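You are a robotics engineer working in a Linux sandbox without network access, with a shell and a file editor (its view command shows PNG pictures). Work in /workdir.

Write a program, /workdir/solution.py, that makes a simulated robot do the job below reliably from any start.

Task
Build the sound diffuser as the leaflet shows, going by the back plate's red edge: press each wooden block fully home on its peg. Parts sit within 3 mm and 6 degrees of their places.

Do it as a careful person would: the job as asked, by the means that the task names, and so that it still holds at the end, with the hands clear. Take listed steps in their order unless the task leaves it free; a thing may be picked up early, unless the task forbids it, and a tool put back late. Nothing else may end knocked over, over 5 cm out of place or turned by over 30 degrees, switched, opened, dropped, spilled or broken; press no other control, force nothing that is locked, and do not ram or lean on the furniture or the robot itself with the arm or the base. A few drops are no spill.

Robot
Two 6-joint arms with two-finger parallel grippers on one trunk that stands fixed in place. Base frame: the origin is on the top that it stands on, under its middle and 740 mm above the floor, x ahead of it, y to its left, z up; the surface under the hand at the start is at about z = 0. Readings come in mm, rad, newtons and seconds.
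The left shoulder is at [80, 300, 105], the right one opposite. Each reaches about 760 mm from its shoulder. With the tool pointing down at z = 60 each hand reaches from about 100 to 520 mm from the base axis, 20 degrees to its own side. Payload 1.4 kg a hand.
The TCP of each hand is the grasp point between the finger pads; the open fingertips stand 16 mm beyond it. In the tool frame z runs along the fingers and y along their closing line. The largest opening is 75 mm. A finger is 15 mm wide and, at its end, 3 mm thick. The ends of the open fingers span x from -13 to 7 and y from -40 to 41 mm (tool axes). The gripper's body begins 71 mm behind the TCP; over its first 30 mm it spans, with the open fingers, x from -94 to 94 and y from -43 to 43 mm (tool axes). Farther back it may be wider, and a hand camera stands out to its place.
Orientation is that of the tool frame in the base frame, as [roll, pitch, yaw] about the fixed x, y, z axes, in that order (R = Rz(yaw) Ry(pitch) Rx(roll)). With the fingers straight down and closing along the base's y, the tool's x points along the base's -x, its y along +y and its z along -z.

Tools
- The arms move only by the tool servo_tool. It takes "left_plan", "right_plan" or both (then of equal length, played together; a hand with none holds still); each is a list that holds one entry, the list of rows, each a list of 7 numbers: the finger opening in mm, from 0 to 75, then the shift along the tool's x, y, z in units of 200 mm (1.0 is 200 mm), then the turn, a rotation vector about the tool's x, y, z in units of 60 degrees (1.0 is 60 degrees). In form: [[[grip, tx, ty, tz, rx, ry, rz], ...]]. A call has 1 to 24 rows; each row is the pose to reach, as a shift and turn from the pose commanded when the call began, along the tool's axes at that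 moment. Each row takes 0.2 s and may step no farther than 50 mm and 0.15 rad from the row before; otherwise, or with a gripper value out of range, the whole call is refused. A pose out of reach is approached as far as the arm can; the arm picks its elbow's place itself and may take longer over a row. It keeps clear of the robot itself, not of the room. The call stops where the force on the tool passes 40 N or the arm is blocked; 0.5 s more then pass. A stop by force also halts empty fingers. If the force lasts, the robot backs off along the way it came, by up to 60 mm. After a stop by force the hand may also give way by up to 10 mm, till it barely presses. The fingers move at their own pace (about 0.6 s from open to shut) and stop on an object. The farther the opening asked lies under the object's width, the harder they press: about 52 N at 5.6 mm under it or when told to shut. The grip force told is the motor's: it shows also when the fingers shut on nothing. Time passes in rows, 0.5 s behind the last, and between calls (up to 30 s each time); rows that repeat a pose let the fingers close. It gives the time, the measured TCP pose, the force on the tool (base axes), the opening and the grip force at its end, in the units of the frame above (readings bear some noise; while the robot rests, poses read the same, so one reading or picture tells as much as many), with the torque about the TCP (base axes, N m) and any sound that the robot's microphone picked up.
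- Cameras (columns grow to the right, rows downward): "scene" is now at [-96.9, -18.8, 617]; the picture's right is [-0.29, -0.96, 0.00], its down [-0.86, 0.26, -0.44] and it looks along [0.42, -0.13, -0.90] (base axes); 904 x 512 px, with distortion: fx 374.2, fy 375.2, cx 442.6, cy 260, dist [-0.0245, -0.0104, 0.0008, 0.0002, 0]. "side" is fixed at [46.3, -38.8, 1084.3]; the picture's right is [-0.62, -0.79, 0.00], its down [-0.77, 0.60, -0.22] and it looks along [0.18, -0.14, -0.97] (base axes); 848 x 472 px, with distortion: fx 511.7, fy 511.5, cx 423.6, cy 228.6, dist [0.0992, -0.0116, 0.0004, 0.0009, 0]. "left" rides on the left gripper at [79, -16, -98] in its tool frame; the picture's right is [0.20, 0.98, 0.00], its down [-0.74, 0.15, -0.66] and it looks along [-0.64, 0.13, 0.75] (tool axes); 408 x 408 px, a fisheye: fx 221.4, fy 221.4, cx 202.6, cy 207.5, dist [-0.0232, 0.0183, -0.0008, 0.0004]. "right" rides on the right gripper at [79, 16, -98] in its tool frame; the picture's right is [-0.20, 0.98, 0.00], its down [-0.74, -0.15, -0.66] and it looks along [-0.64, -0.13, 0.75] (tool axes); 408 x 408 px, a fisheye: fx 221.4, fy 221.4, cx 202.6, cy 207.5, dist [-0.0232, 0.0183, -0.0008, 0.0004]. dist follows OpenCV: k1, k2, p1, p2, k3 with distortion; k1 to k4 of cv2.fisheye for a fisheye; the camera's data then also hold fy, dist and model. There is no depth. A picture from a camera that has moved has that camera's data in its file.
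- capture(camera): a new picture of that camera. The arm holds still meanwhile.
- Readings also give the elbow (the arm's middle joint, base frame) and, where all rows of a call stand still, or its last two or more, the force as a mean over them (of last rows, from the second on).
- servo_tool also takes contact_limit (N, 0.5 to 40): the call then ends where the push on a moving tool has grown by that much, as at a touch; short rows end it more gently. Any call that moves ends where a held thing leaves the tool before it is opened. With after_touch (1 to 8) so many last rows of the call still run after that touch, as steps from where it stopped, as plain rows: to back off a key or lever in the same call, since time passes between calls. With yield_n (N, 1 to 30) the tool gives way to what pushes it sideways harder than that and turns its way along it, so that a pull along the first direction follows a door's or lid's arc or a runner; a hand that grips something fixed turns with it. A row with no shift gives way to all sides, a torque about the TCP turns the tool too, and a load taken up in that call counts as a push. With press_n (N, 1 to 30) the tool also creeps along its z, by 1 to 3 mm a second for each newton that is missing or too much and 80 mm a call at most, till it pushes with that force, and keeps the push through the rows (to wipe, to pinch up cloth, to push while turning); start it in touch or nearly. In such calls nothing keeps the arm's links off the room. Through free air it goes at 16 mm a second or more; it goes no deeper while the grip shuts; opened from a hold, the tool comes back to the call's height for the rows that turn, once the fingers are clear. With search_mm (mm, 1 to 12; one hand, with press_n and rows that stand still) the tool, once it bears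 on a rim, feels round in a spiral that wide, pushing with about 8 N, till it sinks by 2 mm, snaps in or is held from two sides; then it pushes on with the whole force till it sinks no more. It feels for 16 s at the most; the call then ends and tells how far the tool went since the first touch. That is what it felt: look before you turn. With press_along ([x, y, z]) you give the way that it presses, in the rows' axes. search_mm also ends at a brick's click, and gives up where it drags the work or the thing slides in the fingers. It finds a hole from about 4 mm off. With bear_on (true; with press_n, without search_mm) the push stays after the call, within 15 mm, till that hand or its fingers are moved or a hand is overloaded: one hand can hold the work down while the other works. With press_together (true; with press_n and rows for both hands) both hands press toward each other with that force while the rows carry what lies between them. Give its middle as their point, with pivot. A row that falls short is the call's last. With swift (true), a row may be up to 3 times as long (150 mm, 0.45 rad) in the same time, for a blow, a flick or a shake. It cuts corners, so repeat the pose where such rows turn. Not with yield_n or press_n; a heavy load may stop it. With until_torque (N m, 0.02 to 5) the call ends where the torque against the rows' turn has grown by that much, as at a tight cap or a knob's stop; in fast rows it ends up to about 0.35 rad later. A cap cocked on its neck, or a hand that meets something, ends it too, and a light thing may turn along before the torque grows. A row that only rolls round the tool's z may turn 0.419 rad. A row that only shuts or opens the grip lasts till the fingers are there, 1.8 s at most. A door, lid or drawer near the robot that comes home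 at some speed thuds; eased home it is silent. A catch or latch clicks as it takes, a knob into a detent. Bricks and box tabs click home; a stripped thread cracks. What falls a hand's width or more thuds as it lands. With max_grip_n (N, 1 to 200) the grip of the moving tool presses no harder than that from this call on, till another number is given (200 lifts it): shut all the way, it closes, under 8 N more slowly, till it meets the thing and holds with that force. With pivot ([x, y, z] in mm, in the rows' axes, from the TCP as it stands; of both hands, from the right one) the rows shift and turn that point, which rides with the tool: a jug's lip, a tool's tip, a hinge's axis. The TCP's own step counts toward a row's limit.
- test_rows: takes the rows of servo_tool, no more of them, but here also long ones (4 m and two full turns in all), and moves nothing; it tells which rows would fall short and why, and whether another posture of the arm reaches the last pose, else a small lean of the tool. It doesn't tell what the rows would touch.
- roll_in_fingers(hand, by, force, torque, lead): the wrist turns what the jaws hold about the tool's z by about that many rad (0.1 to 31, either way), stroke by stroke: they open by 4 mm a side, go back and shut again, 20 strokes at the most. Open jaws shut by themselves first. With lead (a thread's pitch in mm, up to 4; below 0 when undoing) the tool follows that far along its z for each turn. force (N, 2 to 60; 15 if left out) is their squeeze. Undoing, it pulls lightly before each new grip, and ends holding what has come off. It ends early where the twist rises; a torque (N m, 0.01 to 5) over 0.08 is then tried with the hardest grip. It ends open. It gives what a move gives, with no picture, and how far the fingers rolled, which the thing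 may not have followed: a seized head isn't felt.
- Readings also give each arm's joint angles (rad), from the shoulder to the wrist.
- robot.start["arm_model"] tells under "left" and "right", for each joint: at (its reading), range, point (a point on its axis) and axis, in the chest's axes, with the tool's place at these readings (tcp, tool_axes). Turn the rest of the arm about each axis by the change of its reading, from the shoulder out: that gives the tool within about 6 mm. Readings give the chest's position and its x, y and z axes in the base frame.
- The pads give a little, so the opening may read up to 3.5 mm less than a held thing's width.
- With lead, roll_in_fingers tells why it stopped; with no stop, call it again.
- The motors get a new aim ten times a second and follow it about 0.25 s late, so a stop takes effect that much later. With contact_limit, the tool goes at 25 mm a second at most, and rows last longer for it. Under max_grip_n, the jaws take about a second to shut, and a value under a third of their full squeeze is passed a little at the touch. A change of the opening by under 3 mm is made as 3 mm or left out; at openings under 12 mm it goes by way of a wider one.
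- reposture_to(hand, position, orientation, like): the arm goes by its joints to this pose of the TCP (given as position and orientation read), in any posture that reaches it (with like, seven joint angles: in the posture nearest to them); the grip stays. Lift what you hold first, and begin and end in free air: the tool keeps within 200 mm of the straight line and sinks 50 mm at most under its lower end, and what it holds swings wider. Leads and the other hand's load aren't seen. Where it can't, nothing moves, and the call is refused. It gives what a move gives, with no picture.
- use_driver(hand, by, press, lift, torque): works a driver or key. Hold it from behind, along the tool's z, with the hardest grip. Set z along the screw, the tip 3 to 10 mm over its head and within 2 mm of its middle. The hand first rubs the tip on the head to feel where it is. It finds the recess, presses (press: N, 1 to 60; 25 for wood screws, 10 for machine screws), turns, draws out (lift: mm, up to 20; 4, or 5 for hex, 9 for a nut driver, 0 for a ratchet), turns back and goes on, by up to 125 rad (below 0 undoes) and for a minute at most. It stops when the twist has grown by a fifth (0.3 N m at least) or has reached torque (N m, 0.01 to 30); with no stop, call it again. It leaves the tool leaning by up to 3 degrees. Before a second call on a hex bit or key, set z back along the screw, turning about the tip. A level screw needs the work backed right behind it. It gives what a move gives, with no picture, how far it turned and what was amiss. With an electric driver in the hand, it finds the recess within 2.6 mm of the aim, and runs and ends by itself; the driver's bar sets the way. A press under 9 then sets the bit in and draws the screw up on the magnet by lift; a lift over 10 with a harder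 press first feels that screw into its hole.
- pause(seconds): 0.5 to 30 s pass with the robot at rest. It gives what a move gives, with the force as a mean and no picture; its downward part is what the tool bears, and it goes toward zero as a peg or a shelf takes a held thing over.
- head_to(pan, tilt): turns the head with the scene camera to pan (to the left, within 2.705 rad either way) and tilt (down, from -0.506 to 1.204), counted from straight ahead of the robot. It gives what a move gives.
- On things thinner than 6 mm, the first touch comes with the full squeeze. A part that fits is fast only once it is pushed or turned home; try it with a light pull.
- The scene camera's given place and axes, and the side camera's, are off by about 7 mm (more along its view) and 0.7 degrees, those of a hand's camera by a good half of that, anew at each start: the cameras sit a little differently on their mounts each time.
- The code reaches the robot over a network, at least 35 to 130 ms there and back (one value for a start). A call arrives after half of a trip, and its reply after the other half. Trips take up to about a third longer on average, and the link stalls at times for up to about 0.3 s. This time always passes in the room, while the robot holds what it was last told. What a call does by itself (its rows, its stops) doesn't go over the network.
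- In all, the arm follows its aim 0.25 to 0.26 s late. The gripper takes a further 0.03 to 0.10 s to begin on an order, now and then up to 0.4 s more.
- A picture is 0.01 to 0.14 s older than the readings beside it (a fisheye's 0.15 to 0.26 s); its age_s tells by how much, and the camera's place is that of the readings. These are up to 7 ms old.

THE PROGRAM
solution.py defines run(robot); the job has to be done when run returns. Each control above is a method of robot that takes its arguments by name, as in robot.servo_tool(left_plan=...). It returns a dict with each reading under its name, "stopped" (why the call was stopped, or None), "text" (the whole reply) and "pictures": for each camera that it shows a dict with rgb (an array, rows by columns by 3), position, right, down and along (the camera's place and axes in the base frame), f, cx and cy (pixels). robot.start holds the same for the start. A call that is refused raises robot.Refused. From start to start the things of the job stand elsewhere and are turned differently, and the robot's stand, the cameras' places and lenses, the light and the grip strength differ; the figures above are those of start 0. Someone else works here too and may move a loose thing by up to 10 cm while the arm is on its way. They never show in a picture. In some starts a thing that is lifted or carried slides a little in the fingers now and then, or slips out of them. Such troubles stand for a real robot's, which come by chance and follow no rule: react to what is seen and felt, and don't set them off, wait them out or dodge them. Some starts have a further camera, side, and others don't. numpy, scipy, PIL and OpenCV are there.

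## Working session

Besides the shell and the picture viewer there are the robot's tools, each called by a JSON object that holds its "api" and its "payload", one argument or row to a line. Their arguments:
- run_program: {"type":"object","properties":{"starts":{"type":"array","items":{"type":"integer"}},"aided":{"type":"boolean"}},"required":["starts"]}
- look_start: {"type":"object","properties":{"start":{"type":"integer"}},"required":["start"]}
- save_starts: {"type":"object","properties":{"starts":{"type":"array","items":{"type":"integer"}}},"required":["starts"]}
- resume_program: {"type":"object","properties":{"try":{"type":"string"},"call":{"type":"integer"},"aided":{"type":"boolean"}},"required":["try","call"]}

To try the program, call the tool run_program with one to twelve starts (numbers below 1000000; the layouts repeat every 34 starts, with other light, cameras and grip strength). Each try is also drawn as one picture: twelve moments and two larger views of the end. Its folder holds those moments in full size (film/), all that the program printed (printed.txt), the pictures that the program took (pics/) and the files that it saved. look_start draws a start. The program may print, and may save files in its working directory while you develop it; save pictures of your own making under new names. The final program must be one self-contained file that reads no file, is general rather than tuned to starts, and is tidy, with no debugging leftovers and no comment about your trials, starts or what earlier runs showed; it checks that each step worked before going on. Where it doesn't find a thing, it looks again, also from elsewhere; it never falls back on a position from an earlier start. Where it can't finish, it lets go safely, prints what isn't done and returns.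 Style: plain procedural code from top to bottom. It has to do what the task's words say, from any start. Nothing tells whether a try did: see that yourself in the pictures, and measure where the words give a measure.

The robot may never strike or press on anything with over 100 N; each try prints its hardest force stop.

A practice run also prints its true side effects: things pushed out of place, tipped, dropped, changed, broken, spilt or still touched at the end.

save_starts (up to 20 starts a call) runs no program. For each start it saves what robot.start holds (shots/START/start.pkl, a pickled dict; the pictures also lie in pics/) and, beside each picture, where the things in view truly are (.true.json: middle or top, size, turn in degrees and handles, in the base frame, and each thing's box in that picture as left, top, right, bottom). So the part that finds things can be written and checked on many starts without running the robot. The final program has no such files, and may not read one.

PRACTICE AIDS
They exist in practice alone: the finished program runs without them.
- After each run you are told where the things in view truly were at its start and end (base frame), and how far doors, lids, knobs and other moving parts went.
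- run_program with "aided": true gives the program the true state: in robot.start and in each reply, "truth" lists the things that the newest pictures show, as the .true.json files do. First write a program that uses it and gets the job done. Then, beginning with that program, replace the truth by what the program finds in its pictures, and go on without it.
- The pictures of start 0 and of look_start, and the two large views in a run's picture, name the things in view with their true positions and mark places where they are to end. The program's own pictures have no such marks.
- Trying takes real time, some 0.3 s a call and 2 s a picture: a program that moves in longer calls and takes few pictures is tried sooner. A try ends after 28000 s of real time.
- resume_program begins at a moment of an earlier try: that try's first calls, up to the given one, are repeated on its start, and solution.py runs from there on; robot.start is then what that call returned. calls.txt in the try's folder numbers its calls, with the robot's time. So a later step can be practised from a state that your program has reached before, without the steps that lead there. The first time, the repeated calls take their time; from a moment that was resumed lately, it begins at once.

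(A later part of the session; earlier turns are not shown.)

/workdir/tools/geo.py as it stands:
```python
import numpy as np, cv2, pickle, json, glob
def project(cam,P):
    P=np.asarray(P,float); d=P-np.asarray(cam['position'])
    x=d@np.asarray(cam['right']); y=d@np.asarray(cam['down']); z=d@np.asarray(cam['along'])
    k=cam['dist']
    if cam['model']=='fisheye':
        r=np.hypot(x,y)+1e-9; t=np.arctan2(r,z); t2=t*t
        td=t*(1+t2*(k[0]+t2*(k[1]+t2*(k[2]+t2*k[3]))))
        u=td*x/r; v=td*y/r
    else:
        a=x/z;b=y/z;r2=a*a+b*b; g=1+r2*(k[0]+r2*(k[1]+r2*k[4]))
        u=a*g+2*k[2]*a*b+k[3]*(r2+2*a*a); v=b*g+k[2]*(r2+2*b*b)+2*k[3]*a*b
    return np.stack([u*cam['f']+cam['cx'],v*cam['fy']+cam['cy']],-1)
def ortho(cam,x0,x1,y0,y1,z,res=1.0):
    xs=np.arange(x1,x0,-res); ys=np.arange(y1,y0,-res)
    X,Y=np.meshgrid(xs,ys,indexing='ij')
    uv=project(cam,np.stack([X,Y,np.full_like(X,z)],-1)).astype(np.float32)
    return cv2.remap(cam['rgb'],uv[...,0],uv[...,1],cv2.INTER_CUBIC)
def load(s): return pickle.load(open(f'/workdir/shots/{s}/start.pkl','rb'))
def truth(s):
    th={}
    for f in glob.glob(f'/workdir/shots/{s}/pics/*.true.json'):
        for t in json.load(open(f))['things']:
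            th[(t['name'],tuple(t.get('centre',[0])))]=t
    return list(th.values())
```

```bash
cd /workdir && cat src/45_find.py src/50_look.py src/55_survey.py
```

```text
# ---------------------------------------------------------------- finding loose blocks

FLOOR_ORIGIN, FLOOR_STEP, FLOOR_SHAPE = np.array([-100.0, -800.0]), 4.0, (200, 340)


def lattice(count):
    """Points on the surface of a cube."""
    steps = np.linspace(-1, 1, count)
    points = np.array([(x, y, z) for x in steps for y in steps for z in steps])
    return points[np.abs(points).max(1) == 1]


def floor_heights(boxes):
    """A map of how high things stand."""
    places = FLOOR_ORIGIN + FLOOR_STEP * np.indices(FLOOR_SHAPE).reshape(2, -1).T
    heights = np.zeros(len(places))
    for box in boxes:
        near = np.abs(places - box["pose"][:2, 3]).max(1) < np.linalg.norm(box["half"])
        entry = ray_entry(box["pose"][:3, 3] * (1, 1, 0) + 1e5 * EZ, np.c_[places[near], np.zeros(near.sum())], [box])
        heights[near] = np.maximum(heights[near], 1e5 * (1 - entry[:, 0]) - 0.2)
    return heights.reshape(FLOOR_SHAPE)


def set_down(kind, places, turns, floor):
    """Middles of blocks that are lowered onto the floor at the places, turned as given."""
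    half = np.array([SIDE, SIDE, LENGTH[kind]]) / 2
    points = (lattice(4) * half) @ turns.transpose(0, 2, 1)
    below = nearest(floor, ((places[:, None] + 0.85 * points[..., :2] - FLOOR_ORIGIN) / FLOOR_STEP)[..., ::-1])
    return np.c_[places, (below - points[..., 2]).max(1)]


def block_colours(job, view):
    """The blocks' colours in a view, less the wide patches of them that bright light makes of the table."""
    colours = view["material"][..., :len(STEPS)].copy()
    table = paint(np.ones_like(view["usable"]), view, corners(board_box(job["plate"])), 0, 0).astype(np.float32)
    size = (int(view["focal"][0] * 50 / view["pose"][2, 3]),) * 2
    around = cv2.blur(colours * table[..., None], size) / (cv2.blur(table, size)[..., None] + 0.05)
    colours[..., 0] *= 1 - table * np.clip(2 * cv2.blur(around[..., 0], size) - 0.5, 0, 0.8)
    return colours


def colour_gains(view, boxes):
    """For each pixel and kind, how far it speaks for a block that isn't among the boxes."""
    covered = np.zeros((len(STEPS),) + view["usable"].shape, np.uint8)
    for box in boxes:
        if box["kind"] in STEPS:
            paint(covered[STEPS.index(box["kind"])], view, corners(box), 1, 1)
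    colours, taken = view["colours"], covered.any(0)[..., None]
    fresh = colours * (1 - covered.transpose(1, 2, 0)) * np.where(taken, 0.5, 1)
    gains = 1.3 * fresh - 0.3 * fresh.sum(-1, keepdims=True) - (1 - colours.sum(-1, keepdims=True)) * ~taken
    return (gains * view["usable"][..., None]).astype(np.float32)


def colour_scores(views, kind, middles, turns, inset, floor):
    """How well blocks of a kind would fit the colours, less a little for standing high."""
    half = np.array([SIDE, SIDE, LENGTH[kind]]) / 2
    points = middles[:, None] + (lattice(3) * (half - inset)) @ turns.transpose(0, 2, 1)
    score = sum(nearest(v["gains"], project(v, points), STEPS.index(kind)).mean(1) for v in views)
    flat = half[np.abs(turns[:, 2]).argmax(1)] + nearest(floor, ((middles[:, :2] - FLOOR_ORIGIN) / FLOOR_STEP)[..., ::-1])
    return score - 0.02 * np.clip(middles[:, 2] - flat, -3, 40)


def rough_poses(job, views, kind, floor, count):
    """The poses, all different, in which a block of a kind fits the colours best."""
    x, y = np.meshgrid(np.arange(-270, 260, 6.0), np.arange(-400, 520, 6.0))
    places = apply(job["plate"], np.c_[x.ravel(), y.ravel(), 0 * x.ravel()])[:, :2]
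    ground = nearest(floor, ((places - FLOOR_ORIGIN) / FLOOR_STEP)[..., ::-1])
    middles, turns = [], []
    for height, tip, yaws in ((LENGTH[kind] / 2, 0, range(0, 90, 15)), (SIDE / 2, 90, range(0, 180, 15))):
        points = np.c_[places, ground + height][:, None] + 10 * lattice(2)
        hint = sum(nearest(v["gains"], project(v, points), STEPS.index(kind)).mean(1) for v in views)
        likely = places[[i for i in np.argsort(-hint)[:250] if hint[i] > 0.25]]
        for yaw in yaws:
            turns.append(np.tile(rot(yaw * DEG * EZ) @ rot(tip * DEG * EY), (len(likely), 1, 1)))
            middles.append(set_down(kind, likely, turns[-1], floor))
    middles, turns, poses = np.concatenate(middles), np.concatenate(turns), []
    scores = colour_scores(views, kind, middles, turns, 4, floor)
    while len(poses) < count and len(scores) and scores.max() > 0.15:
        middle, turn = middles[scores.argmax()], turns[scores.argmax()]
        scores[(np.linalg.norm(middles - middle, axis=1) < 20) & (np.abs(turns[:, :, 2] @ turn[:, 2]) > 0.75)] = 0
        for reach in (4.0, 2.5, 1.5):
            steps = np.vstack([np.zeros(5), reach * job["random"].standard_normal((120, 5))])
            steps[60:, 2:4] = 0
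            tries = Rotation.from_rotvec(steps[:, 2:] * (3, 3, 2) * DEG).as_matrix() @ turn
            spots = set_down(kind, middle[:2] + steps[:, :2], tries, floor)
            best = colour_scores(views, kind, spots, tries, 2, floor).argmax()
            middle, turn = spots[best], tries[best]
        poses.append(frame(turn, middle))
    return poses


def level_block(block, floor):
    """Set a block that lies nearly flat on the floor quite flat, and sure to stay so."""
    axes, middle = block["pose"][:3, :3], block["pose"][:3, 3]
    axis = np.abs(axes[2]).argmax()
    lean = np.cross(axes[:, axis] * np.sign(axes[2, axis]), EZ)
    level = rot(lean) @ axes
    rest = set_down(block["kind"], middle[None, :2], level[None], floor)[0]
    under = nearest(floor, ((middle[:2] - FLOOR_ORIGIN) / FLOOR_STEP)[::-1])
    if np.linalg.norm(lean) < 0.09 and abs(rest[2] - middle[2]) < 4 and rest[2] - under < block["half"][axis] + 1:
        block["pose"], block["cov"] = frame(level, rest), spread((3, 3, 0.5), (0.5, 0.5, 4))


def rate_block(views, block, known, floor):
    """Fit a block to the views, and rate it by the colour that it explains and the edges that are found."""
    for reaches in ((4, 2.5), (2, 1.5)):
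        block["cov"] = spread((3, 3, 2), (4, 4, 4))
        level_block(block, floor)
        fit(views, [block], known, reaches)
    area = 0
    for view in views:
        inside = paint(np.zeros_like(view["usable"]), view, corners(block), 1, 0) > 0
        scale = np.linalg.norm(block["pose"][:3, 3] - view["pose"][:3, 3]) / view["focal"][0]
        area += view["gains"][inside, STEPS.index(block["kind"])].sum() * scale ** 2
    overlap = -min(box_distance(apply(block["pose"], lattice(5) * block["half"]), box).min() for box in known)
    return area / (SIDE * (SIDE + 0.6 * LENGTH[block["kind"]])) * block["support"] * (overlap < 7)


def find_blocks(job, views):
    """The loose blocks that the views show."""
    views = [dict(view, cov=None, usable=view["usable"].copy()) for view in views]
    known = built_boxes(job) + fittings(job["plate"])
    floor = floor_heights(known + [board_box(job["plate"])])
    for view in views:
        view["colours"] = block_colours(job, view)
        paint(view["usable"], view, corners(dict(job["leaflet"], half=job["leaflet"]["half"] * (0.01, 1, 0.6))), 0, 0)
    missing = [DESIGN[r][c] for r, c in CELLS if (r, c) not in job["done"]]
    blocks = []
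    for least in (0.6, 0.15):
        for kind in ("teal", "orange", "brown", "beige"):
            while kind in missing:
                for view in views:
                    view["gains"] = colour_gains(view, known + blocks)
                tries = [make_block(kind, pose) for pose in rough_poses(job, views, kind, floor, 5)]
                ratings = [rate_block(views, block, known + blocks, floor) for block in tries]
                if max(ratings + [0]) < least:
                    break
                block = dict(tries[np.argmax(ratings)], socket=0, inspected=0, rating=max(ratings))
                blocks.append(block)
                missing.remove(kind)
                floor = np.maximum(floor, floor_heights([block]))
    return blocks
# ---------------------------------------------------------------- looking

FINGER_HULL = np.array([(6, 0, 16), (-8, 0, 16), (6, 3, 16), (6, 24, -58), (6, 24, -75), (6, 0, -75),
                        (-56, 0, -70), (-56, 24, -70)], float)
BODY_HULL = corners(span_box("robot", np.eye(4), (-60, -60, -150), (8, 60, -66)))
FLIP = frame(rot(np.pi * EX), (0, 0, 0))


def mean_support(boxes):
    return sum(b["support"] * b["shown"] for b in boxes) / (sum(b["shown"] for b in boxes) + 10)


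def blot_fingers(view, width):
    for side in (1, -1):
        blot(view, (FINGER_HULL + (0, width / 2, 0)) * (1, side, 1), 5)


def scene_view(job):
    """A picture from the head, placed by the back plate; None if that isn't in it."""
    view = make_view(job["robot"].capture(camera="scene")["pictures"]["scene"])
    for arm in job["arms"].values():
        for box in arm_boxes(arm, true_joints(arm)):
            blot(view, corners(box), 2)
    if job["plate"] is None:
        job["plate"] = find_plate(view)
    if job["plate"] is None:
        return None
    built = built_boxes(job)
    white = board_colour(view, job["plate"], built)
    if white is None:
        return None
    read_colours(view, white)
    view["cov"] = spread(9, 0.9)
    aim_view(view, built, [], 5, 500)
    view["cov"] = fit([view], built, [], (4, 2.5, 1.5))[0]
    return view


def hand_view(job, arm):
    """A picture from a hand, in the tool's frame. A held block is measured in it."""
    view = make_view(job["robot"].capture(camera=arm["hand"])["pictures"][arm["hand"]])
    arm["read"] = view["pose"] @ inv(arm["mount"])
    view["pose"] = true_mount(arm)
    blot(view, BODY_HULL, 5)
    if arm["white"] is not None:
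        read_colours(view, arm["white"])
    if arm["held"] is not None:
        measure_held(arm, view)
        blot(view, corners(arm["held"]), 3)
    blot_fingers(view, arm["width"])
    return view


def measure_held(arm, view):
    held = arm["held"]
    held["cov"] = spread(5, (3, 6, 3))
    fit([view], [held], [], (6, 4, 2.5, 1.5))
    note_socket(view, held, [])


def look(job, arm, loose=True):
    """Correct the arm's errors, and the places of the loose blocks, by a picture from its hand.

    Returns the view, or None if the picture doesn't match what should be there.
    """
    view = hand_view(job, arm)
    guess, slopes = camera_guess(arm)
    prior = slopes @ arm["cov"] @ slopes.T + spread(0.3, 0.08)
    view["pose"], idle = guess, other_arm(job, arm)
    for box in arm_boxes(idle, true_joints(idle)):
        blot(view, corners(box), 2)
    own = arm_boxes(arm, true_joints(arm))
    others = own[:1] + own[4:7] + ([] if loose else job["blocks"])
    if arm["white"] is None:
        white = board_colour(view, job["plate"], built_boxes(job) + job["blocks"])
        read_colours(view, view["rgb"].mean((0, 1)) if white is None else white)
    for doubt, reach, count in ((1, 4, 150), (2, 7, 1200), (8, 7, 1200))[arm["white"] is None:]:
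        built, blocks = built_boxes(job), [dict(b) for b in job["blocks"] if loose]
        view.update(pose=guess, cov=doubt * prior + spread(1, 0.2))
        aim_view(view, built + blocks, others, reach, count)
        view.update(guess=guess, cov=doubt * prior)
        posterior, *block_covs = fit([view], built + blocks, others, (5, 3, 2, 1.5))
        if mean_support(built + blocks) > 0.45:
            break
    else:
        return None
    arm["cov"] *= doubt
    learn_errors(arm, slopes, offset(view["pose"], guess), doubt * prior, posterior)
    view["cov"] = posterior
    if arm["white"] is None:
        arm["white"] = board_colour(view, job["plate"], built + blocks)
    for box in own[:1] + own[4:7]:
        blot(view, corners(box), 2)
    for block, seen, cov in zip(job["blocks"], blocks, block_covs):
        block["shown"], block["support"] = seen["shown"], seen["support"]
        if seen["support"] > 0.4:
            block["pose"], block["cov"] = seen["pose"], cov + spread((1, 1, 0.2), (0.2, 0.2, 1))
            note_socket(view, block, built + [b for b in job["blocks"] if b is not block])
    return view


def end_faces(block):
    """Middles and normals of a block's socket end and top."""
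    normals = np.array([-1, 1])[:, None] * block["pose"][:3, 2]
    return block["pose"][:3, 3] + normals * block["half"][2], normals


def note_socket(view, block, others):
    """Add what a picture tells about which end has the dark socket; the block's z is turned to suit."""
    square = np.array([(x, y, 0) for x in (-1, 0, 1) for y in (-1, 0, 1)]) @ block["pose"][:3, :3].T
    for sign, middle, normal in zip((1, -1), *end_faces(block)):
        way = view["pose"][:3, 3] - middle
        size = (way @ normal) / (way @ way) * view["focal"][0] * SIDE
        points = middle + np.vstack([3.5 * square, 14.5 * np.delete(square, 4, 0)])
        seen = in_sight(view, points, others)
        if size > 7 and seen[:9].all() and seen[9:].sum() > 4:
            light = np.log(interpolate(view["rgb"], project(view, points)).mean(1) + 4)
            darker = np.median(light[9:][seen[9:]]) - np.median(light[:9])
            block["socket"] += sign * np.clip((darker - 0.15) / 0.15, -0.8, 1.5) * min((size - 5) / 12, 1.5)
    if block["socket"] < 0:
        block["pose"], block["socket"] = block["pose"] @ FLIP, -block["socket"]


def sight_quality(view, points, normals):
    way = view["pose"][:3, 3] - points
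    distance = np.linalg.norm(way, axis=-1)
    return np.clip((way * normals).sum(-1) / distance - 0.15, 0, 0.6) * np.minimum(view["focal"][0] / distance, 1.2) ** 2


def find_lookout(job, arm, points, normals, weights):
    """A free tool pose from which the hand's camera sees the points well, and its worth."""
    joints = job["random"].uniform((-1.8, -1.1, 0.7, -0.3, -1.1, -1.9), (1.8, 1.2, 2.7, 1.4, 1.1, 1.9), (20000, 6))
    tools = fk(arm["hand"], joints)
    able = (np.abs(tools[:, 2, 3] - 160) < 90) & (tools[:, 2, 2] < -0.4) & (reach_room(arm, joints) > 0.12)
    able &= (np.abs(tools[:, 0, 3] - 270) < 230) & (np.abs(tools[:, 1, 3] - job["plate"][1, 3]) < 450)
    joints, tools = joints[able], base_shift(arm) @ tools[able]
    idle = other_arm(job, arm)
    room, own = arm_room(arm, joints, arm["grip"], obstacles(job) + arm_boxes(idle, idle["parked"]))
    joints, tools = (a[(room > (45 if arm["white"] is None else 30)) & (own > 20)] for a in (joints, tools))
    lens = dict(make_view(job["robot"].start["pictures"][arm["hand"]]), pose=true_mount(arm))
    blot(lens, BODY_HULL, 15)
    blot_fingers(lens, arm["grip"])
    lens["usable"] = cv2.erode(lens["usable"], np.ones((25, 25)))
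    known = built_boxes(job) + job["blocks"]
    marks = np.array([box["pose"][:3, 3] + box["half"][2] * EZ for box in known])
    local = (np.vstack([points, marks]) - tools[:, None, :3, 3]) @ tools[:, :3, :3]
    framed = nearest(lens["usable"], project(lens, local))
    worth = np.array([weights * sight_quality(dict(lens, pose=tool @ lens["pose"]), points, normals) for tool in tools])
    worth = worth * framed[:, :len(points)] * np.minimum(framed[:, len(points):].sum(1, keepdims=True) / 8, 1) ** 2
    best = (0, None)
    for i in np.argsort(-worth.sum(1))[:40]:
        own = arm_boxes(arm, joints[i])
        clear = ray_entry((tools[i] @ lens["pose"])[:3, 3], points + 2 * normals, known + own[:1] + own[4:7]).min(1) > 1
        best = max(best, (worth[i] @ clear, tools[i]), key=lambda pair: pair[0])
    return best


def search_points(job):
    """Places where a loose block may be, weighted by how likely that is."""
    x, y = np.meshgrid(np.arange(-225, 200, 35.0), np.arange(-385, 460, 35.0))
    on_board = (np.abs(x) < 180) & (np.abs(y) < 360) & (np.abs(y) > 120)
    return apply(job["plate"], np.c_[x.ravel(), y.ravel(), np.full(x.size, 35)]), np.where(on_board, 1, 0.2).ravel()


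def next_lookout(job, arm, views):
    """Look from a hand at what the views so far have shown least. Returns the views with the new one."""
    points, weights = search_points(job)
    normals = np.tile(EZ, (len(points), 1))
    seen = sum(sight_quality(v, points, normals) * in_sight(v, points, built_boxes(job) + job["blocks"]) for v in views)
    tool = find_lookout(job, arm, points, normals, weights / (0.15 + seen) ** 2)[1]
    view = look(job, arm) if tool is not None and park(job, other_arm(job, arm)) and travel(job, arm, tool) else None
    return views + [view] if view else views


def rise(job, arm, height):
    """Lift the tool straight up by a height, or as far as the arm allows."""
    tool = true_tool(arm)
    tools = np.array([shift(h * EZ) @ tool for h in np.linspace(height, 0, 12)])
    able = reach_room(arm, joints_for(arm, tools)) > min(0.03, reach_room(arm, true_joints(arm)) - 0.01)
    return glide(job, arm, tools[able.argmax()], 25, 0)


def survey(job, views):
    """Find the loose blocks anew in the given views and in new ones from the head and from both hands."""
    job["surveyed"] = False
    for arm in job["arms"].values():
        if true_tool(arm)[2, 3] < 150:
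            rise(job, arm, 170 - true_tool(arm)[2, 3])
        park(job, arm)
    scene = scene_view(job)
    if scene:
        job["leaflet"], views = find_leaflet(scene, job["plate"]), views + [scene]
    job["blocks"] = find_blocks(job, views)
    for count, hand in enumerate(("left", "right", "right", "right", "left", "right")):
        views = next_lookout(job, job["arms"][hand], views)
        job["blocks"] = find_blocks(job, views)
        if count >= 2 and len(job["blocks"]) + len(job["done"]) == len(CELLS):
            break
    for block in job["blocks"]:
        for view in views:
            note_socket(view, block, built_boxes(job) + [b for b in job["blocks"] if b is not block])
    job["surveyed"] = True
    return views


def inspect_ends(job, block):
    """Look at an end of a block to learn where its socket is, and at other doubtful ends on the way."""
    blocks = [b for b in job["blocks"] if b["socket"] < 1]
    points, normals = (np.concatenate(part) for part in zip(*map(end_faces, blocks)))
    weights = np.repeat([1 if b is block else 0.25 for b in blocks], 2)
    worth, tool, arm = max([find_lookout(job, arm, points, normals, weights) + (arm,) for arm in job["arms"].values()],
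                           key=lambda choice: choice[0] * (0.6 if is_parked(choice[2]) else 1))
    block["inspected"] += 1
    if worth > 0 and park(job, other_arm(job, arm)) and travel(job, arm, tool):
        look(job, arm)


def begin(robot):
    """Find the back plate and the leaflet; None if they aren't to be seen."""
    job = {"robot": robot, "arms": {hand: make_arm(robot.start, hand) for hand in HANDS}, "plate": None,
           "blocks": [], "done": [], "avoid": [], "surveyed": False, "random": np.random.default_rng(0)}
    for pan, tilt in ((-0.3, 1.05), (0.1, 1.1), (-0.6, 1.0), (0.5, 1.0), (0.0, 0.8)):
        take_readings(job, robot.head_to(pan=pan, tilt=tilt))
        view = scene_view(job)
        if view:
            job["leaflet"] = find_leaflet(view, job["plate"])
            return job
    return None
```

```bash
cd /workdir && cat src/60_plan.py src/70_work.py
```

```text
# ---------------------------------------------------------------- choosing grasps and places

PICK_WIDTH, RELEASE_WIDTH = 60.0, 53.0
LEANS = np.arange(-180, 180, 10) * DEG
QUARTERS = np.array([frame(rot(k * 90 * DEG * EZ), (0, 0, 0)) for k in range(4)])


@functools.lru_cache(maxsize=None)
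def grasp_table(kind):
    """Tool poses in a block's frame, at its top, middle and socket and from all round, and their costs."""
    end = LENGTH[kind] / 2 - min(10, LENGTH[kind] / 4)
    tools = np.array([frame(tool_axes(0, lean), (0, 0, z)) @ shift((0, 0, -8)) for z in (end, 0, -end) for lean in LEANS])
    balls = np.vstack([BODY_BALLS, CAMERA_BALLS])
    points = balls[:, :3] @ tools[:, :3, :3].transpose(0, 2, 1) + tools[:, None, :3, 3]
    room = (box_distance(points, make_block(kind, np.eye(4))) - balls[:, 3]).min(1)
    inward = np.sign(tools[:, 2, 3].round(3)) * np.tile(np.cos(LEANS), 3)
    return tools, np.where((room > 8) & (inward > -0.4), np.exp(-room / 8) + 0.1 * (inward != 0) * (1 - inward), np.inf)


def tool_costs(job, arm, tools, width, boxes, lift, margin=0.5):
    """Cost of each tool pose, reached from straight above: it grows as room runs short."""
    idle = other_arm(job, arm)
    boxes = boxes + [dict(box, half=box["half"] + 10) for box in arm_boxes(idle, idle["parked"])]
    costs = np.full(tools.shape[:-2], np.inf)
    able = (tools[..., 2, 2] < -0.3) & (np.abs(tools[..., 2, 1]) < 0.45)
    joints = joints_for(arm, tools[able])
    slack = np.minimum(reach_room(arm, joints), reach_room(arm, joints_for(arm, shift(lift * EZ) @ tools[able])) + 0.02)
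    enough = slack > 0.06 + 0.02 * margin
    able[able], joints, slack = enough, joints[enough], slack[enough]
    room, own = arm_room(arm, joints, width, boxes)
    cost = (2 * np.exp(-np.clip(room, 0, 30) / 3) + np.exp(-slack / 0.1) + np.exp(-np.maximum(own, 0) / 10)
            + 0.4 * (1 + tools[able][:, 2, 2]))
    for hand, failed in job["avoid"]:
        cost += 1.5 * (hand == arm["hand"]) * (np.abs(joints - failed).max(1) < 0.15)
    costs[able] = np.where((room > margin) & (own > 3 * (margin - 0.5)), cost, np.inf)
    return costs


def grasp_costs(job, kind, poses, boxes):
    """Costs of holding a block that rests in the given poses, by pose, quarter turn, and hand with grasp."""
    grasps, own_costs = grasp_table(kind)
    usable = np.isfinite(own_costs)
    tools = poses[:, None, None] @ QUARTERS[:, None] @ grasps[usable]
    costs = np.full((len(poses), 4, len(HANDS), len(grasps)), np.inf)
    for i, hand in enumerate(HANDS):
        costs[:, :, i, usable] = tool_costs(job, job["arms"][hand], tools, PICK_WIDTH, boxes, 40) + own_costs[usable]
    return costs.reshape(len(poses), 4, -1)


def entry_height(job, cell):
    """How far above its seat a block is clear of its neighbours and its peg."""
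    heights = [LENGTH[DESIGN[r][c]] for r, c in job["done"] if max(abs(r - cell[0]), abs(c - cell[1])) == 1]
    return max(heights + [PEG_TOP - PLATE_TOP])


def seat_costs(job, cell, boxes):
    """Costs of pressing a block home, by quarter turn and hand with grasp."""
    grasps = grasp_table(DESIGN[cell[0]][cell[1]])[0]
    usable = np.nonzero((LEANS > -15 * DEG) & (LEANS < 45 * DEG))[0]
    tools = seat_pose(job, cell) @ QUARTERS[:, None] @ grasps[usable]
    costs = np.full((4, len(HANDS), len(grasps)), np.inf)
    for i, hand in enumerate(HANDS):
        far = np.linalg.norm(tools[..., :2, 3] - ARM_BASE[hand][:2], axis=-1) / 470
        costs[:, i, usable] = (tool_costs(job, job["arms"][hand], tools, RELEASE_WIDTH, boxes, entry_height(job, cell) + 15)
                               + far ** 4 + 0.5 * (LEANS[usable] - 15 * DEG) ** 2)
    return costs.reshape(4, -1)


def resting_poses(job, kind, boxes, lying):
    """Free places on the board where a block can stand, or also lie."""
    x, y = np.meshgrid(np.arange(-95, 96, 10.0), np.arange(-330, 331, 10.0))
    points = apply(job["plate"], np.c_[x.ravel(), y.ravel(), np.full(x.size, BOARD_TOP + 10)])
    things = [box for box in boxes if box["kind"] != "board"]
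    free = np.min([box_distance(points, box) for box in things], 0)
    turns = [(rot(yaw * DEG * EZ), LENGTH[kind] / 2) for yaw in (0, 30, 60)]
    turns += [(rot(yaw * DEG * EZ) @ rot(90 * DEG * EY), SIDE / 2) for yaw in range(0, 360, 30) if lying]
    poses = []
    while free.max() > 42:
        spot = points[np.where(free > 42, np.minimum(free, 100), 0).argmax()]
        free[np.linalg.norm(points - spot, axis=1) < 55] = 0
        poses += [frame(axes, np.r_[spot[:2], BOARD_TOP + height]) for axes, height in turns]
    poses = np.array(poses).reshape(-1, 4, 4)
    balls = block_balls(make_block(kind, np.eye(4)))
    points = balls[:, :3] @ poses[:, :3, :3].transpose(0, 2, 1) + poses[:, None, :3, 3]
    room = np.min([box_distance(points, box).min(1) - 7 for box in things], 0)
    on_board = (np.abs(apply(inv(job["plate"]), points)[..., :2]) < np.array(BOARD_HALF) - 12).all((1, 2))
    return poses[(room > 12) & on_board]


def make_move(block, picks, choice, target, places, cost, cell=None):
    """A move of one block with the chosen hand and grasp, in the best quarter turns."""
    grasps = grasp_table(block["kind"])[0]
    grasp = grasps[choice % len(grasps)]
    turn = QUARTERS[picks[:, choice].argmin()]
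    return {"block": block, "hand": HANDS[choice // len(grasps)], "grasp": turn @ grasp, "cell": cell, "cost": cost,
            "target": target @ QUARTERS[places[:, choice].argmin()] @ inv(turn)}


def plan_block(job, block, cell, stops):
    """First move of the cheapest way of a block to a cell, putting it down at most so often on the way."""
    kind, boxes = block["kind"], obstacles(job, block)
    picks, seats = grasp_costs(job, kind, block["pose"][None], boxes)[0], seat_costs(job, cell, boxes)
    pick, to_go = picks.min(0), seats.min(0)
    if stops and np.isfinite(pick).any():
        poses = resting_poses(job, kind, boxes, stops > 2)
        if len(poses):
            rests = grasp_costs(job, kind, poses, boxes)
            rest = rests.min(1)
            for _ in range(stops):
                by_way_of = rest + 0.8 + (rest + to_go).min(1)[:, None]
                to_go = np.minimum(seats.min(0), by_way_of.min(0))
    choice = (pick + to_go).argmin()
    cost = pick[choice] + to_go[choice]
    if to_go[choice] < seats[:, choice].min():
        spot = by_way_of[:, choice].argmin()
        return make_move(block, picks, choice, poses[spot], rests[spot], cost)
    return make_move(block, picks, choice, seat_pose(job, cell), seats, cost, cell)


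def plan_aside(job, block, wanted):
    """The cheapest move of a block out of the way of the wanted one."""
    boxes = obstacles(job, block)
    picks = grasp_costs(job, block["kind"], block["pose"][None], boxes)[0]
    poses = resting_poses(job, block["kind"], boxes, True)
    poses = poses[np.linalg.norm(poses[:, :2, 3] - wanted["pose"][:2, 3], axis=1) > 130]
    if not len(poses):
        return {"cost": np.inf}
    rests = grasp_costs(job, block["kind"], poses, boxes)
    totals = picks.min(0) + rests.min(1) + 0.7 * (poses[:, 2, 2] < 0.5)[:, None]
    spot, choice = np.unravel_index(totals.argmin(), totals.shape)
    return make_move(block, picks, choice, poses[spot], rests[spot], totals.min())


def plan_move(job, cell):
    """The next move toward filling a cell, or None if there is none."""
    wanted = [b for b in job["blocks"] if b["kind"] == DESIGN[cell[0]][cell[1]]]
    best = {"cost": np.inf}
    for stops, enough in ((0, 1.9), (2, 4.0), (3, 5.0)):
        best = min([best] + [plan_block(job, b, cell, stops) for b in wanted], key=lambda move: move["cost"])
        if best["cost"] < enough:
            return best
    for block in wanted:
        for other in job["blocks"]:
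            if other is not block and np.linalg.norm(other["pose"][:2, 3] - block["pose"][:2, 3]) < 150:
                rest = dict(job, blocks=[b for b in job["blocks"] if b is not other])
                later = plan_block(rest, block, cell, 3)["cost"] + 0.8
                if later < best["cost"]:
                    aside = plan_aside(job, other, block)
                    best = min(best, dict(aside, cost=aside["cost"] + later), key=lambda move: move["cost"])
    return best if np.isfinite(best["cost"]) else None


def plan_put_down(job, arm):
    """The easiest place to put down the block in a hand, as it is held; None if there is none."""
    boxes = obstacles(job)
    poses = (resting_poses(job, arm["held"]["kind"], boxes, True)[:, None] @ QUARTERS).reshape(-1, 4, 4)
    poses = np.concatenate([poses, poses @ FLIP])
    costs = tool_costs(job, arm, poses @ inv(arm["held"]["pose"]), PICK_WIDTH, boxes, 40) + 0.7 * (1 - poses[:, 2, 2])
    return poses[costs.argmin()] if np.isfinite(costs).any() else None
# ---------------------------------------------------------------- handling blocks

JOINT_STIFFNESS = np.array([80.0, 80.0, 80.0, 10.0, 10.0, 10.0]) * 1000
PRESS_FORCES = (26, 36, 48, 65)


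def hover_height(job, arm, tool, least):
    """How far above a pose the hand is clear of the things around it."""
    heights = np.arange(least, least + 121, 10.0)
    joints = joints_for(arm, np.array([shift(h * EZ) @ tool for h in heights]))
    room, own = arm_room(arm, joints, arm["grip"] if arm["held"] is None else SIDE, obstacles(job), arm["held"])
    worth = np.minimum(room, 40) + np.minimum(own - 10, 0) - 0.12 * heights
    return heights[np.where(reach_room(arm, joints) > 0.06, worth, -1e3 - heights).argmax()]


def avoid(job, arm, tool):
    job["avoid"].append((arm["hand"], joints_for(arm, tool)))
    return False


def come_over(job, arm, tool, least):
    """Travel to a place above a pose, and make sure that the arm can go down from there."""
    if not travel(job, arm, shift(hover_height(job, arm, tool, least) * EZ) @ tool):
        return avoid(job, arm, tool)
    retake_aim(job, arm)
    path = joints_for(arm, np.array(between(true_tool(arm), tool, 40, 0.2)))
    reply = job["robot"].test_rows(**as_rows(arm, aims_along(arm, path)[:24]))
    return "fall short" not in reply["text"] or avoid(job, arm, tool)


def go_up(job, arm):
    return rise(job, arm, hover_height(job, arm, true_tool(arm), 40))


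def holds(arm):
    return abs(arm["width"] - SIDE) < 3.5


def squareness(pose):
    """How far a block in the tool's frame is from lying centred and flat between the pads."""
    axes = pose[:3, :3]
    normal = axes[:, np.abs(axes[1]).argmax()]
    return np.r_[pose[:3, 3] @ normal, normal[0], normal[2]] * np.sign(normal[1])


def learn_mount(arm):
    """Correct the camera's mount by the held block, which the pads have centred."""
    seen = inv(true_mount(arm)) @ arm["held"]["pose"]
    miss, slopes = -squareness(arm["held"]["pose"]), np.zeros((3, len(ERROR_SIGMA)))
    for i, step in enumerate(np.eye(6) * 1e-3):
        slopes[:, 18 + i] = (squareness(nudge(arm["mount"], arm["errors"][18:24] + step) @ seen) + miss) / 1e-3
    prior = slopes @ arm["cov"] @ slopes.T + np.diag([1.2, 1.5 * DEG, 1.5 * DEG]) ** 2
    if miss @ np.linalg.solve(prior, miss) < 12:
        learn_errors(arm, slopes, miss, prior, np.zeros((3, 3)))


def pick_up(job, arm, block, grasp):
    """Take a block. Tells whether all went as expected; it is left alone if its socket proves to be at the other end."""
    arm["grip"], axis = PICK_WIDTH, block["pose"][:3, 2]
    if not come_over(job, arm, block["pose"] @ grasp, 35):
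        return True
    for height in (30, 0):
        if height and (true_tool(arm) - block["pose"] @ grasp)[2, 3] < 45:
            continue
        job["doubted"] = look(job, arm)
        if job["doubted"] is None or (block["shown"] > 6 and block["support"] < 0.5):
            return avoid(job, arm, block["pose"] @ grasp)
        job["doubted"] = None
        if block["pose"][:3, 2] @ axis < 0:
            return go_up(job, arm)
        if not glide(job, arm, shift(height * EZ) @ block["pose"] @ grasp, 12):
            return avoid(job, arm, block["pose"] @ grasp)
    tool = block["pose"] @ grasp
    for _ in range(2):
        if np.linalg.norm(true_tool(arm)[:3, 3] - tool[:3, 3]) > 2.8:
            glide(job, arm, tool)
    if np.linalg.norm(true_tool(arm)[:3, 3] - tool[:3, 3]) < 6:
        set_grip(job, arm, 0)
    if not holds(arm):
        set_grip(job, arm, PICK_WIDTH)
        return avoid(job, arm, tool)
    held = inv(tool) @ block["pose"]
    held[[0, 2], 3] = (inv(true_tool(arm)) @ block["pose"])[[0, 2], 3]
    arm["held"] = dict(block, pose=held)
    job["blocks"] = [b for b in job["blocks"] if b is not block]
    if not go_up(job, arm) or not holds(arm):
        return False
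    hand_view(job, arm)
    if arm["held"]["support"] > 0.6:
        learn_mount(arm)
    return True


def as_held(arm, target):
    """The tool's pose that brings the held block to a target, turned by the quarter nearest to how it was."""
    return target @ inv(arm["held"]["pose"])


def usable(job, arm, target, width):
    return np.isfinite(tool_costs(job, arm, as_held(arm, target)[None], width, obstacles(job), 20, -2.0))[0]


def put_down(job, arm, target):
    """Set the held block down on the board."""
    if not come_over(job, arm, as_held(arm, target), 30):
        return False
    for height in (10, -1):
        look(job, arm)
        if not usable(job, arm, target, PICK_WIDTH):
            return avoid(job, arm, as_held(arm, target))
        if not glide(job, arm, shift(height * EZ) @ as_held(arm, target), 12 if height > 0 else 4):
            return False
    for _ in range(2):
        gap = (true_tool(arm) - as_held(arm, target))[2, 3]
        if gap > 1.5:
            glide(job, arm, shift(-2 * EZ) @ as_held(arm, target))
    if gap > 7 or not holds(arm):
        return avoid(job, arm, as_held(arm, target))
    pose = target.copy()
    pose[:2, 3] = (true_tool(arm) @ arm["held"]["pose"])[:2, 3]
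    job["blocks"].append(dict(arm["held"], pose=pose, cov=spread((3, 3, 0.5), (0.5, 0.5, 4))))
    arm["held"] = None
    set_grip(job, arm, PICK_WIDTH)
    return go_up(job, arm)


def foot_of(arm):
    return arm["held"]["pose"] @ shift(-arm["held"]["half"][2] * EZ)


def foot_miss(arm, seat):
    """The step from where the held block's foot is to where it is to go."""
    return offset(seat @ shift(-arm["held"]["half"][2] * EZ), true_tool(arm) @ foot_of(arm))


def line_up(job, arm, seat, height, tolerance):
    """Bring the held block to a height over its seat, and steer it till the camera sees it square over the peg."""
    goal = shift(height * EZ) @ seat
    if not glide(job, arm, as_held(arm, goal), 10):
        return False
    for _ in range(6):
        if look(job, arm, False) is None or arm["held"]["support"] < 0.4:
            return False
        miss = foot_miss(arm, goal)
        tilt = np.linalg.norm(miss[3:5])
        if miss[2] < -6.5:
            return False
        if np.linalg.norm(miss[:2]) < tolerance and abs(miss[5]) < 1.4 * tolerance * DEG and tilt < 2 * DEG:
            return True
        joints = true_joints(arm)
        weights = np.array([1, 1, 0.1, 30, 30, 60])
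        reluctance = np.diag([40, 400, 400, 25, 25, 8] if tilt < 1.7 * DEG and miss[2] < 3 else np.zeros(6))
        slopes = np.vstack([weights[:, None] * jacobian(arm["hand"], joints, foot_of(arm)), reluctance])
        if not follow(job, arm, [joints + np.linalg.lstsq(slopes, np.r_[weights * miss, np.zeros(6)])[0]], 2):
            return False
    return True


def bear_down(job, arm, point):
    """Press straight down with a point of the tool, harder and harder till something snaps; then ease off."""
    aim, joints = arm["aim"], ik(arm["hand"], arm["aim"])
    per_newton = jacobian(arm["hand"], joints, point)[2] / JOINT_STIFFNESS
    for before, force in zip((0,) + PRESS_FORCES, PRESS_FORCES):
        before = before if arm["aim"] is not arm["read"] else 0
        forces = np.r_[np.linspace(before, force, 4 if force < 40 else 2)[1:], force, force]
        reply = play(job, arm, fk(arm["hand"], joints - forces[:, None] * per_newton))
        if "snap" in str(reply.get("heard")) or true_tool(arm)[2, 3] < 20:
            break
    if arm["aim"] is not arm["read"]:
        play(job, arm, [aim, aim])
    return "snap" in str(reply.get("heard"))


def tamp(job, arm, cell):
    """Press a block that is on its peg home with the shut fingertips."""
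    top = seat_pose(job, cell) @ shift(LENGTH[DESIGN[cell[0]][cell[1]]] / 2 * EZ)
    tool = frame(true_tool(arm)[:3, :3], top[:3, 3]) @ shift((0, 0, -17))
    set_grip(job, arm, 0)
    if glide(job, arm, shift(12 * EZ) @ tool) and look(job, arm) and glide(job, arm, tool, 4):
        bear_down(job, arm, shift((0, 0, 16)))
    go_up(job, arm)
    set_grip(job, arm, PICK_WIDTH)


def seat_error(job, view, cell):
    """How many mm a block is from its seat in a view; 0 where the view can't tell."""
    seat = seat_pose(job, cell)
    block = make_block(DESIGN[cell[0]][cell[1]], seat, spread((3, 3, 5), 3))
    rest = dict(job, done=[c for c in job["done"] if c != cell])
    fit([dict(view, cov=None)], [block], built_boxes(rest) + job["blocks"], (5, 3, 1.5))
    if block["shown"] < 8:
        return 0
    return np.linalg.norm(block["pose"][:3, 3] - seat[:3, 3]) if block["support"] > 0.35 else np.inf


def press_home(job, arm, cell, seat):
    """Lower the held block between its neighbours onto its peg, press it home and let go."""
    if not come_over(job, arm, as_held(arm, seat), entry_height(job, cell) + 15):
        return False
    look(job, arm, False)
    beside = {LENGTH[DESIGN[r][c]] for r, c in job["done"] if abs(r - cell[0]) + abs(c - cell[1]) == 1}
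    stages = [(h + 7, 1.8) for h in sorted(beside, reverse=True)] + [(14.5, 1.0)]
    for attempt in range(4):
        if not holds(arm) or not usable(job, arm, seat, RELEASE_WIDTH):
            return False
        height = -foot_miss(arm, seat)[2]
        if (all(line_up(job, arm, seat, h, tolerance) for h, tolerance in stages if h < height + 4)
                and glide(job, arm, as_held(arm, seat), 3) and foot_miss(arm, seat)[2] > -6):
            break
        rise(job, arm, 16)
    else:
        return avoid(job, arm, as_held(arm, seat))
    snapped = bear_down(job, arm, foot_of(arm))
    arm["held"] = None
    job["done"].append(cell)
    set_grip(job, arm, RELEASE_WIDTH)
    retake_aim(job, arm)
    glide(job, arm, shift(hover_height(job, arm, true_tool(arm), 40) * EZ) @ true_tool(arm), 15, 3)
    if snapped:
        return True
    view = look(job, arm)
    if view is None or seat_error(job, view, cell) > 7:
        job["done"].remove(cell)
        return False
    tamp(job, arm, cell)
    return True


def let_go(job, arm):
    """Free a hand after a setback; a block that it still holds is put down where there is room."""
    for _ in range(3):
        if arm["held"] is not None and holds(arm):
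            go_up(job, arm)
            hand_view(job, arm)
            target = plan_put_down(job, arm)
            if target is not None:
                put_down(job, arm, target)
    if arm["held"] is not None and holds(arm):
        drop = corners(dict(arm["held"], pose=true_tool(arm) @ arm["held"]["pose"]))[:, 2].min() - BOARD_TOP
        glide(job, arm, shift(-drop * EZ) @ true_tool(arm), 6)
    arm["held"] = None
    set_grip(job, arm, PICK_WIDTH)
    go_up(job, arm)


def carry_out(job, move):
    """Make one move. Tells whether the blocks are still where they are thought to be."""
    arm, block = job["arms"][move["hand"]], move["block"]
    if block["socket"] < 1 and block["pose"][2, 2] < 0.7 and block["inspected"] < 2:
        inspect_ends(job, block)
        return True
    went_well = park(job, other_arm(job, arm)) and pick_up(job, arm, block, move["grasp"])
    if went_well and arm["held"] is not None:
        went_well = press_home(job, arm, move["cell"], move["target"]) if move["cell"] else put_down(job, arm, move["target"])
    if not went_well:
        let_go(job, arm)
    return went_well


def build(job):
    """Fill the cells step by step, the far ones of each step first."""
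    survey(job, [])
    for cell in [(r, c) for kind in STEPS for r, c in CELLS if DESIGN[r][c] == kind]:
        setbacks = 0
        for _ in range(24):
            move = plan_move(job, cell)
            job["doubted"] = None
            if move is None or not carry_out(job, move):
                setbacks += 1
                survey(job, [job["doubted"]] if job["doubted"] else [])
            if cell in job["done"] or setbacks > 5:
                break
        if cell not in job["done"]:
            return


def run(robot):
    job = begin(robot)
    if job is None:
        print("Not done: the back plate wasn't found.")
        return
    build(job)
    for arm in job["arms"].values():
        park(job, arm)
    left = [cell for cell in CELLS if cell not in job["done"]]
    if left:
        print("Not done: no block is home at (row, column)", left)
```

```bash
cd /workdir && ls exp tools runs; cat exp/spy.py exp/trace.py exp/short.py exp/e6.py tools/dev.py; ls runs/010_start0
```

```text
exp:
base.py
base2.py
e1.py
e2.py
e3.py
e4.py
e5.py
e6.py
kin.py
short.py
spy.py
trace.py
vcore.py

runs:
002_start1
004_start0
005_start0
006_start0
007_start0
008_start0
009_start1
009_start11
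010_start0

tools:
build.sh
cal1.py
cal2.py
col.py
dev.py
findtest.py
geo.py
heldtest.py
hys.py
leaf.pkl
leaf.py
mont.py
plantest.py
showviews.py


import time, pickle, copy, sys, traceback
np.set_printoptions(suppress=True,linewidth=200,precision=1)
LOG=[]; JOB=[None]; T0=time.time()
def snap():
    if JOB[0] is None: return None
    return copy.deepcopy({k:v for k,v in JOB[0].items() if k!='robot'})
def slim(r):
    e=dict(r)
    if 'pictures' in e: e['pictures']={k:{a:b for a,b in p.items() if a!='rgb'} for k,p in e['pictures'].items()}
    return e
class Spy:
    def __init__(s,robot): s.r=robot; s.start=robot.start; s.Refused=robot.Refused; s.t=0; LOG.append(dict(slim(robot.start),call='start',kw={}))
    def __getattr__(s,name):
        def f(**kw):
            t=time.time(); j=snap(); r=getattr(s.r,name)(**kw)
            e=slim(r); fr=sys._getframe(1); st=[]
            while fr and len(st)<9: st.append(fr.f_code.co_name); fr=fr.f_back
            e.update(call=name,kw=kw,job=j,real=time.time()-t,stack=[x for x in st if x not in('wrapped','<listcomp>')]); s.t=r.get('t',s.t)
            if r.get('stopped') or r.get('heard'): say('   !',name,e['stack'][:5],r.get('stopped'),r.get('heard'))
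            LOG.append(e); return r
        return f
def say(*a):
    with open('trace.txt','a') as f: print('[%d t%.0f r%.0f]'%(len(LOG)-1,JOB[0]['robot'].t if JOB[0] else 0,time.time()-T0),*a,file=f)
def fmt(o): return np.r_[o[:3],o[3:]/DEG]
def save(): pickle.dump(LOG,open('log.pkl','wb'))
def wrap(name,after):
    g=globals()[name]
    def wrapped(*a,**k):
        r=g(*a,**k); after(r,*a,**k); return r
    globals()[name]=wrapped
def _take(r,job,reply): JOB[0]=job
wrap('take_readings',_take)
def _learn(r,arm,slopes,miss,prior,post):
    LAST['miss']=miss; LAST['sd']=np.sqrt(np.diag(post))
    if len(miss)==3: say('  mount',miss/(1,DEG,DEG),fmt(arm['errors'][18:24]))
LAST={}
wrap('learn_errors',_learn)
def _sup(r,boxes): LAST['sup']=r; LAST['tries']=LAST.get('tries',0)+1
wrap('mean_support',_sup)
def _look(r,job,arm,loose=True):
    h=arm['held']
    say(' look',arm['hand'][0],'FAILED' if r is None else ('miss %s sd %s'%(fmt(LAST['miss']),fmt(LAST['sd']))),'sup %.2f/%d'%(LAST['sup'],LAST.pop('tries',0)),'' if h is None else 'held %s %.2f'%(h['pose'][:3,3],h.get('support',-1)))
wrap('look',_look)
def _travel(r,job,arm,tool,rest=3): say(' travel',arm['hand'][0],r,tool[:3,3].round(),'off',fmt(offset(true_tool(arm),tool)))
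wrap('travel',_travel)
def _find(r,job,views): say(' found',len(r),'in',len(views),'least %.2f'%min([b['rating'] for b in r]+[9]))
wrap('find_blocks',_find)
def _plan(r,job,cell):
    if r is None: say('PLAN',cell,None); return
    b=r['block']; say('PLAN',cell,b['kind'],b['pose'][:3,3].round(),'z',b['pose'][:3,2].round(1),'sock %.1f'%b['socket'],r['hand'],'cost %.1f'%r['cost'],'lean %.0f'%(np.arccos(-(b['pose']@r['grasp'])[2,2])/DEG),'->',r['cell'] or (r['target'][:3,3].round(),r['target'][:3,2].round(1)),'lean %.0f'%(np.arccos(-(r['target']@r['grasp'])[2,2])/DEG))
wrap('plan_move',_plan)
def simple(name): wrap(name,lambda r,*a,**k: say('',name,r if not isinstance(r,list) else len(r)))
for n in ('pick_up','put_down','press_home','bear_down','tamp','let_go','survey','inspect_ends','avoid','seat_error'): simple(n)
def _line(r,job,arm,seat,height,tol): say('  line_up',height,r,fmt(foot_miss(arm,shift(height*EZ)@seat)))
wrap('line_up',_line)
def _glide(r,job,arm,tool,*a,**k): say('   glide',r,'off',fmt(offset(true_tool(arm),tool)),'push',motor_push(arm)/DEG,'F',arm['force'].round())
wrap('glide',_glide)
_run=run
def run(robot):
    try: _run(Spy(robot))
    finally:
        save()
        say('END',sorted(JOB[0]['done']))
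_plan_move=plan_move
def plan_move(job,cell):
    if len(job['done'])>=5: raise SystemExit
    return _plan_move(job,cell)
_run2=run
def run(robot):
    try: _run2(robot)
    except SystemExit: pass
def run(robot):
    robot=Spy(robot)
    try:
        job=begin(robot); views=survey(job)
        for b in job['blocks']: say(b['kind'],b['pose'][:3,3],b['pose'][:3,2].round(2),'rating %.2f socket %.1f'%(b['rating'],b['socket']))
        pickle.dump((snap(),[{k:(x.astype(np.float16) if k=='rgb' else x) for k,x in v.items() if k not in('material','gains','colours')} for v in views]),open('views.pkl','wb'))
    finally: save()
import sys,glob,pickle,json,os,time
sys.path.insert(0,'/workdir/tools')
import numpy as np
np.set_printoptions(suppress=True,linewidth=200,precision=2)
for _f in sorted(glob.glob('/workdir/src/[0-9]*.py')): exec(compile(open(_f).read(),_f,'exec'))
from geo import load, truth
STARTS=[s for s in sorted(int(x) for x in os.listdir('/workdir/shots')) if os.path.exists(f'/workdir/shots/{s}/start.pkl')]
def plate_y(s): return {11:-60,22:-110,27:-110}.get(s%34,-160)
def tpose(t):
    R=rot([0,0,np.radians(t['yaw'])])
    if t['tilt']>45: R=R@rot([0,np.pi/2,0])
    return frame(R,t['centre'])
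def tblocks(tr): return [make_block(t['name'].split()[0],tpose(t)) for t in tr if 'block' in t['name']]
def rpose(r,h): return frame(Rotation.from_euler('xyz',r[h+'_orientation']).as_matrix(),r[h+'_position'])
PAL=np.array([(120,220,240),(0,120,255),(160,160,0),(40,60,130),(0,0,255),(255,170,170),(70,70,70),(0,160,0)],float)
def labels(v): return np.clip(v['material']@PAL*(0.5+0.5*v['usable'][...,None]),0,255).astype(np.uint8)
def draw(v,boxes,others=[],k=2,col=(0,255,0),im=None,gain=1.0):
    if im is None: im=cv2.resize(np.clip(gain*v['rgb'][...,::-1]*(0.6+0.4*v['usable'][...,None]),0,255).astype(np.uint8),None,fx=k,fy=k,interpolation=cv2.INTER_CUBIC)
    if boxes:
        e=visible_edges(v,boxes,others)
        for p in e['pixels'][e['seen']]: cv2.circle(im,(int((p[0]+.5)*k*16-8),int((p[1]+.5)*k*16-8)),8,col,-1,cv2.LINE_AA,4)
    return im
def grid(ims,cols,path='/workdir/v/a.png'):
    h=max(i.shape[0] for i in ims); w=max(i.shape[1] for i in ims); M=np.zeros((h*((len(ims)+cols-1)//cols),w*cols,3),np.uint8)
    for k,i in enumerate(ims): M[k//cols*h:k//cols*h+i.shape[0],k%cols*w:k%cols*w+i.shape[1]]=i
    cv2.imwrite(path,M)
calls.txt
film
film.png
log.pkl
pics
printed.txt
solution.py
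trace.txt
```

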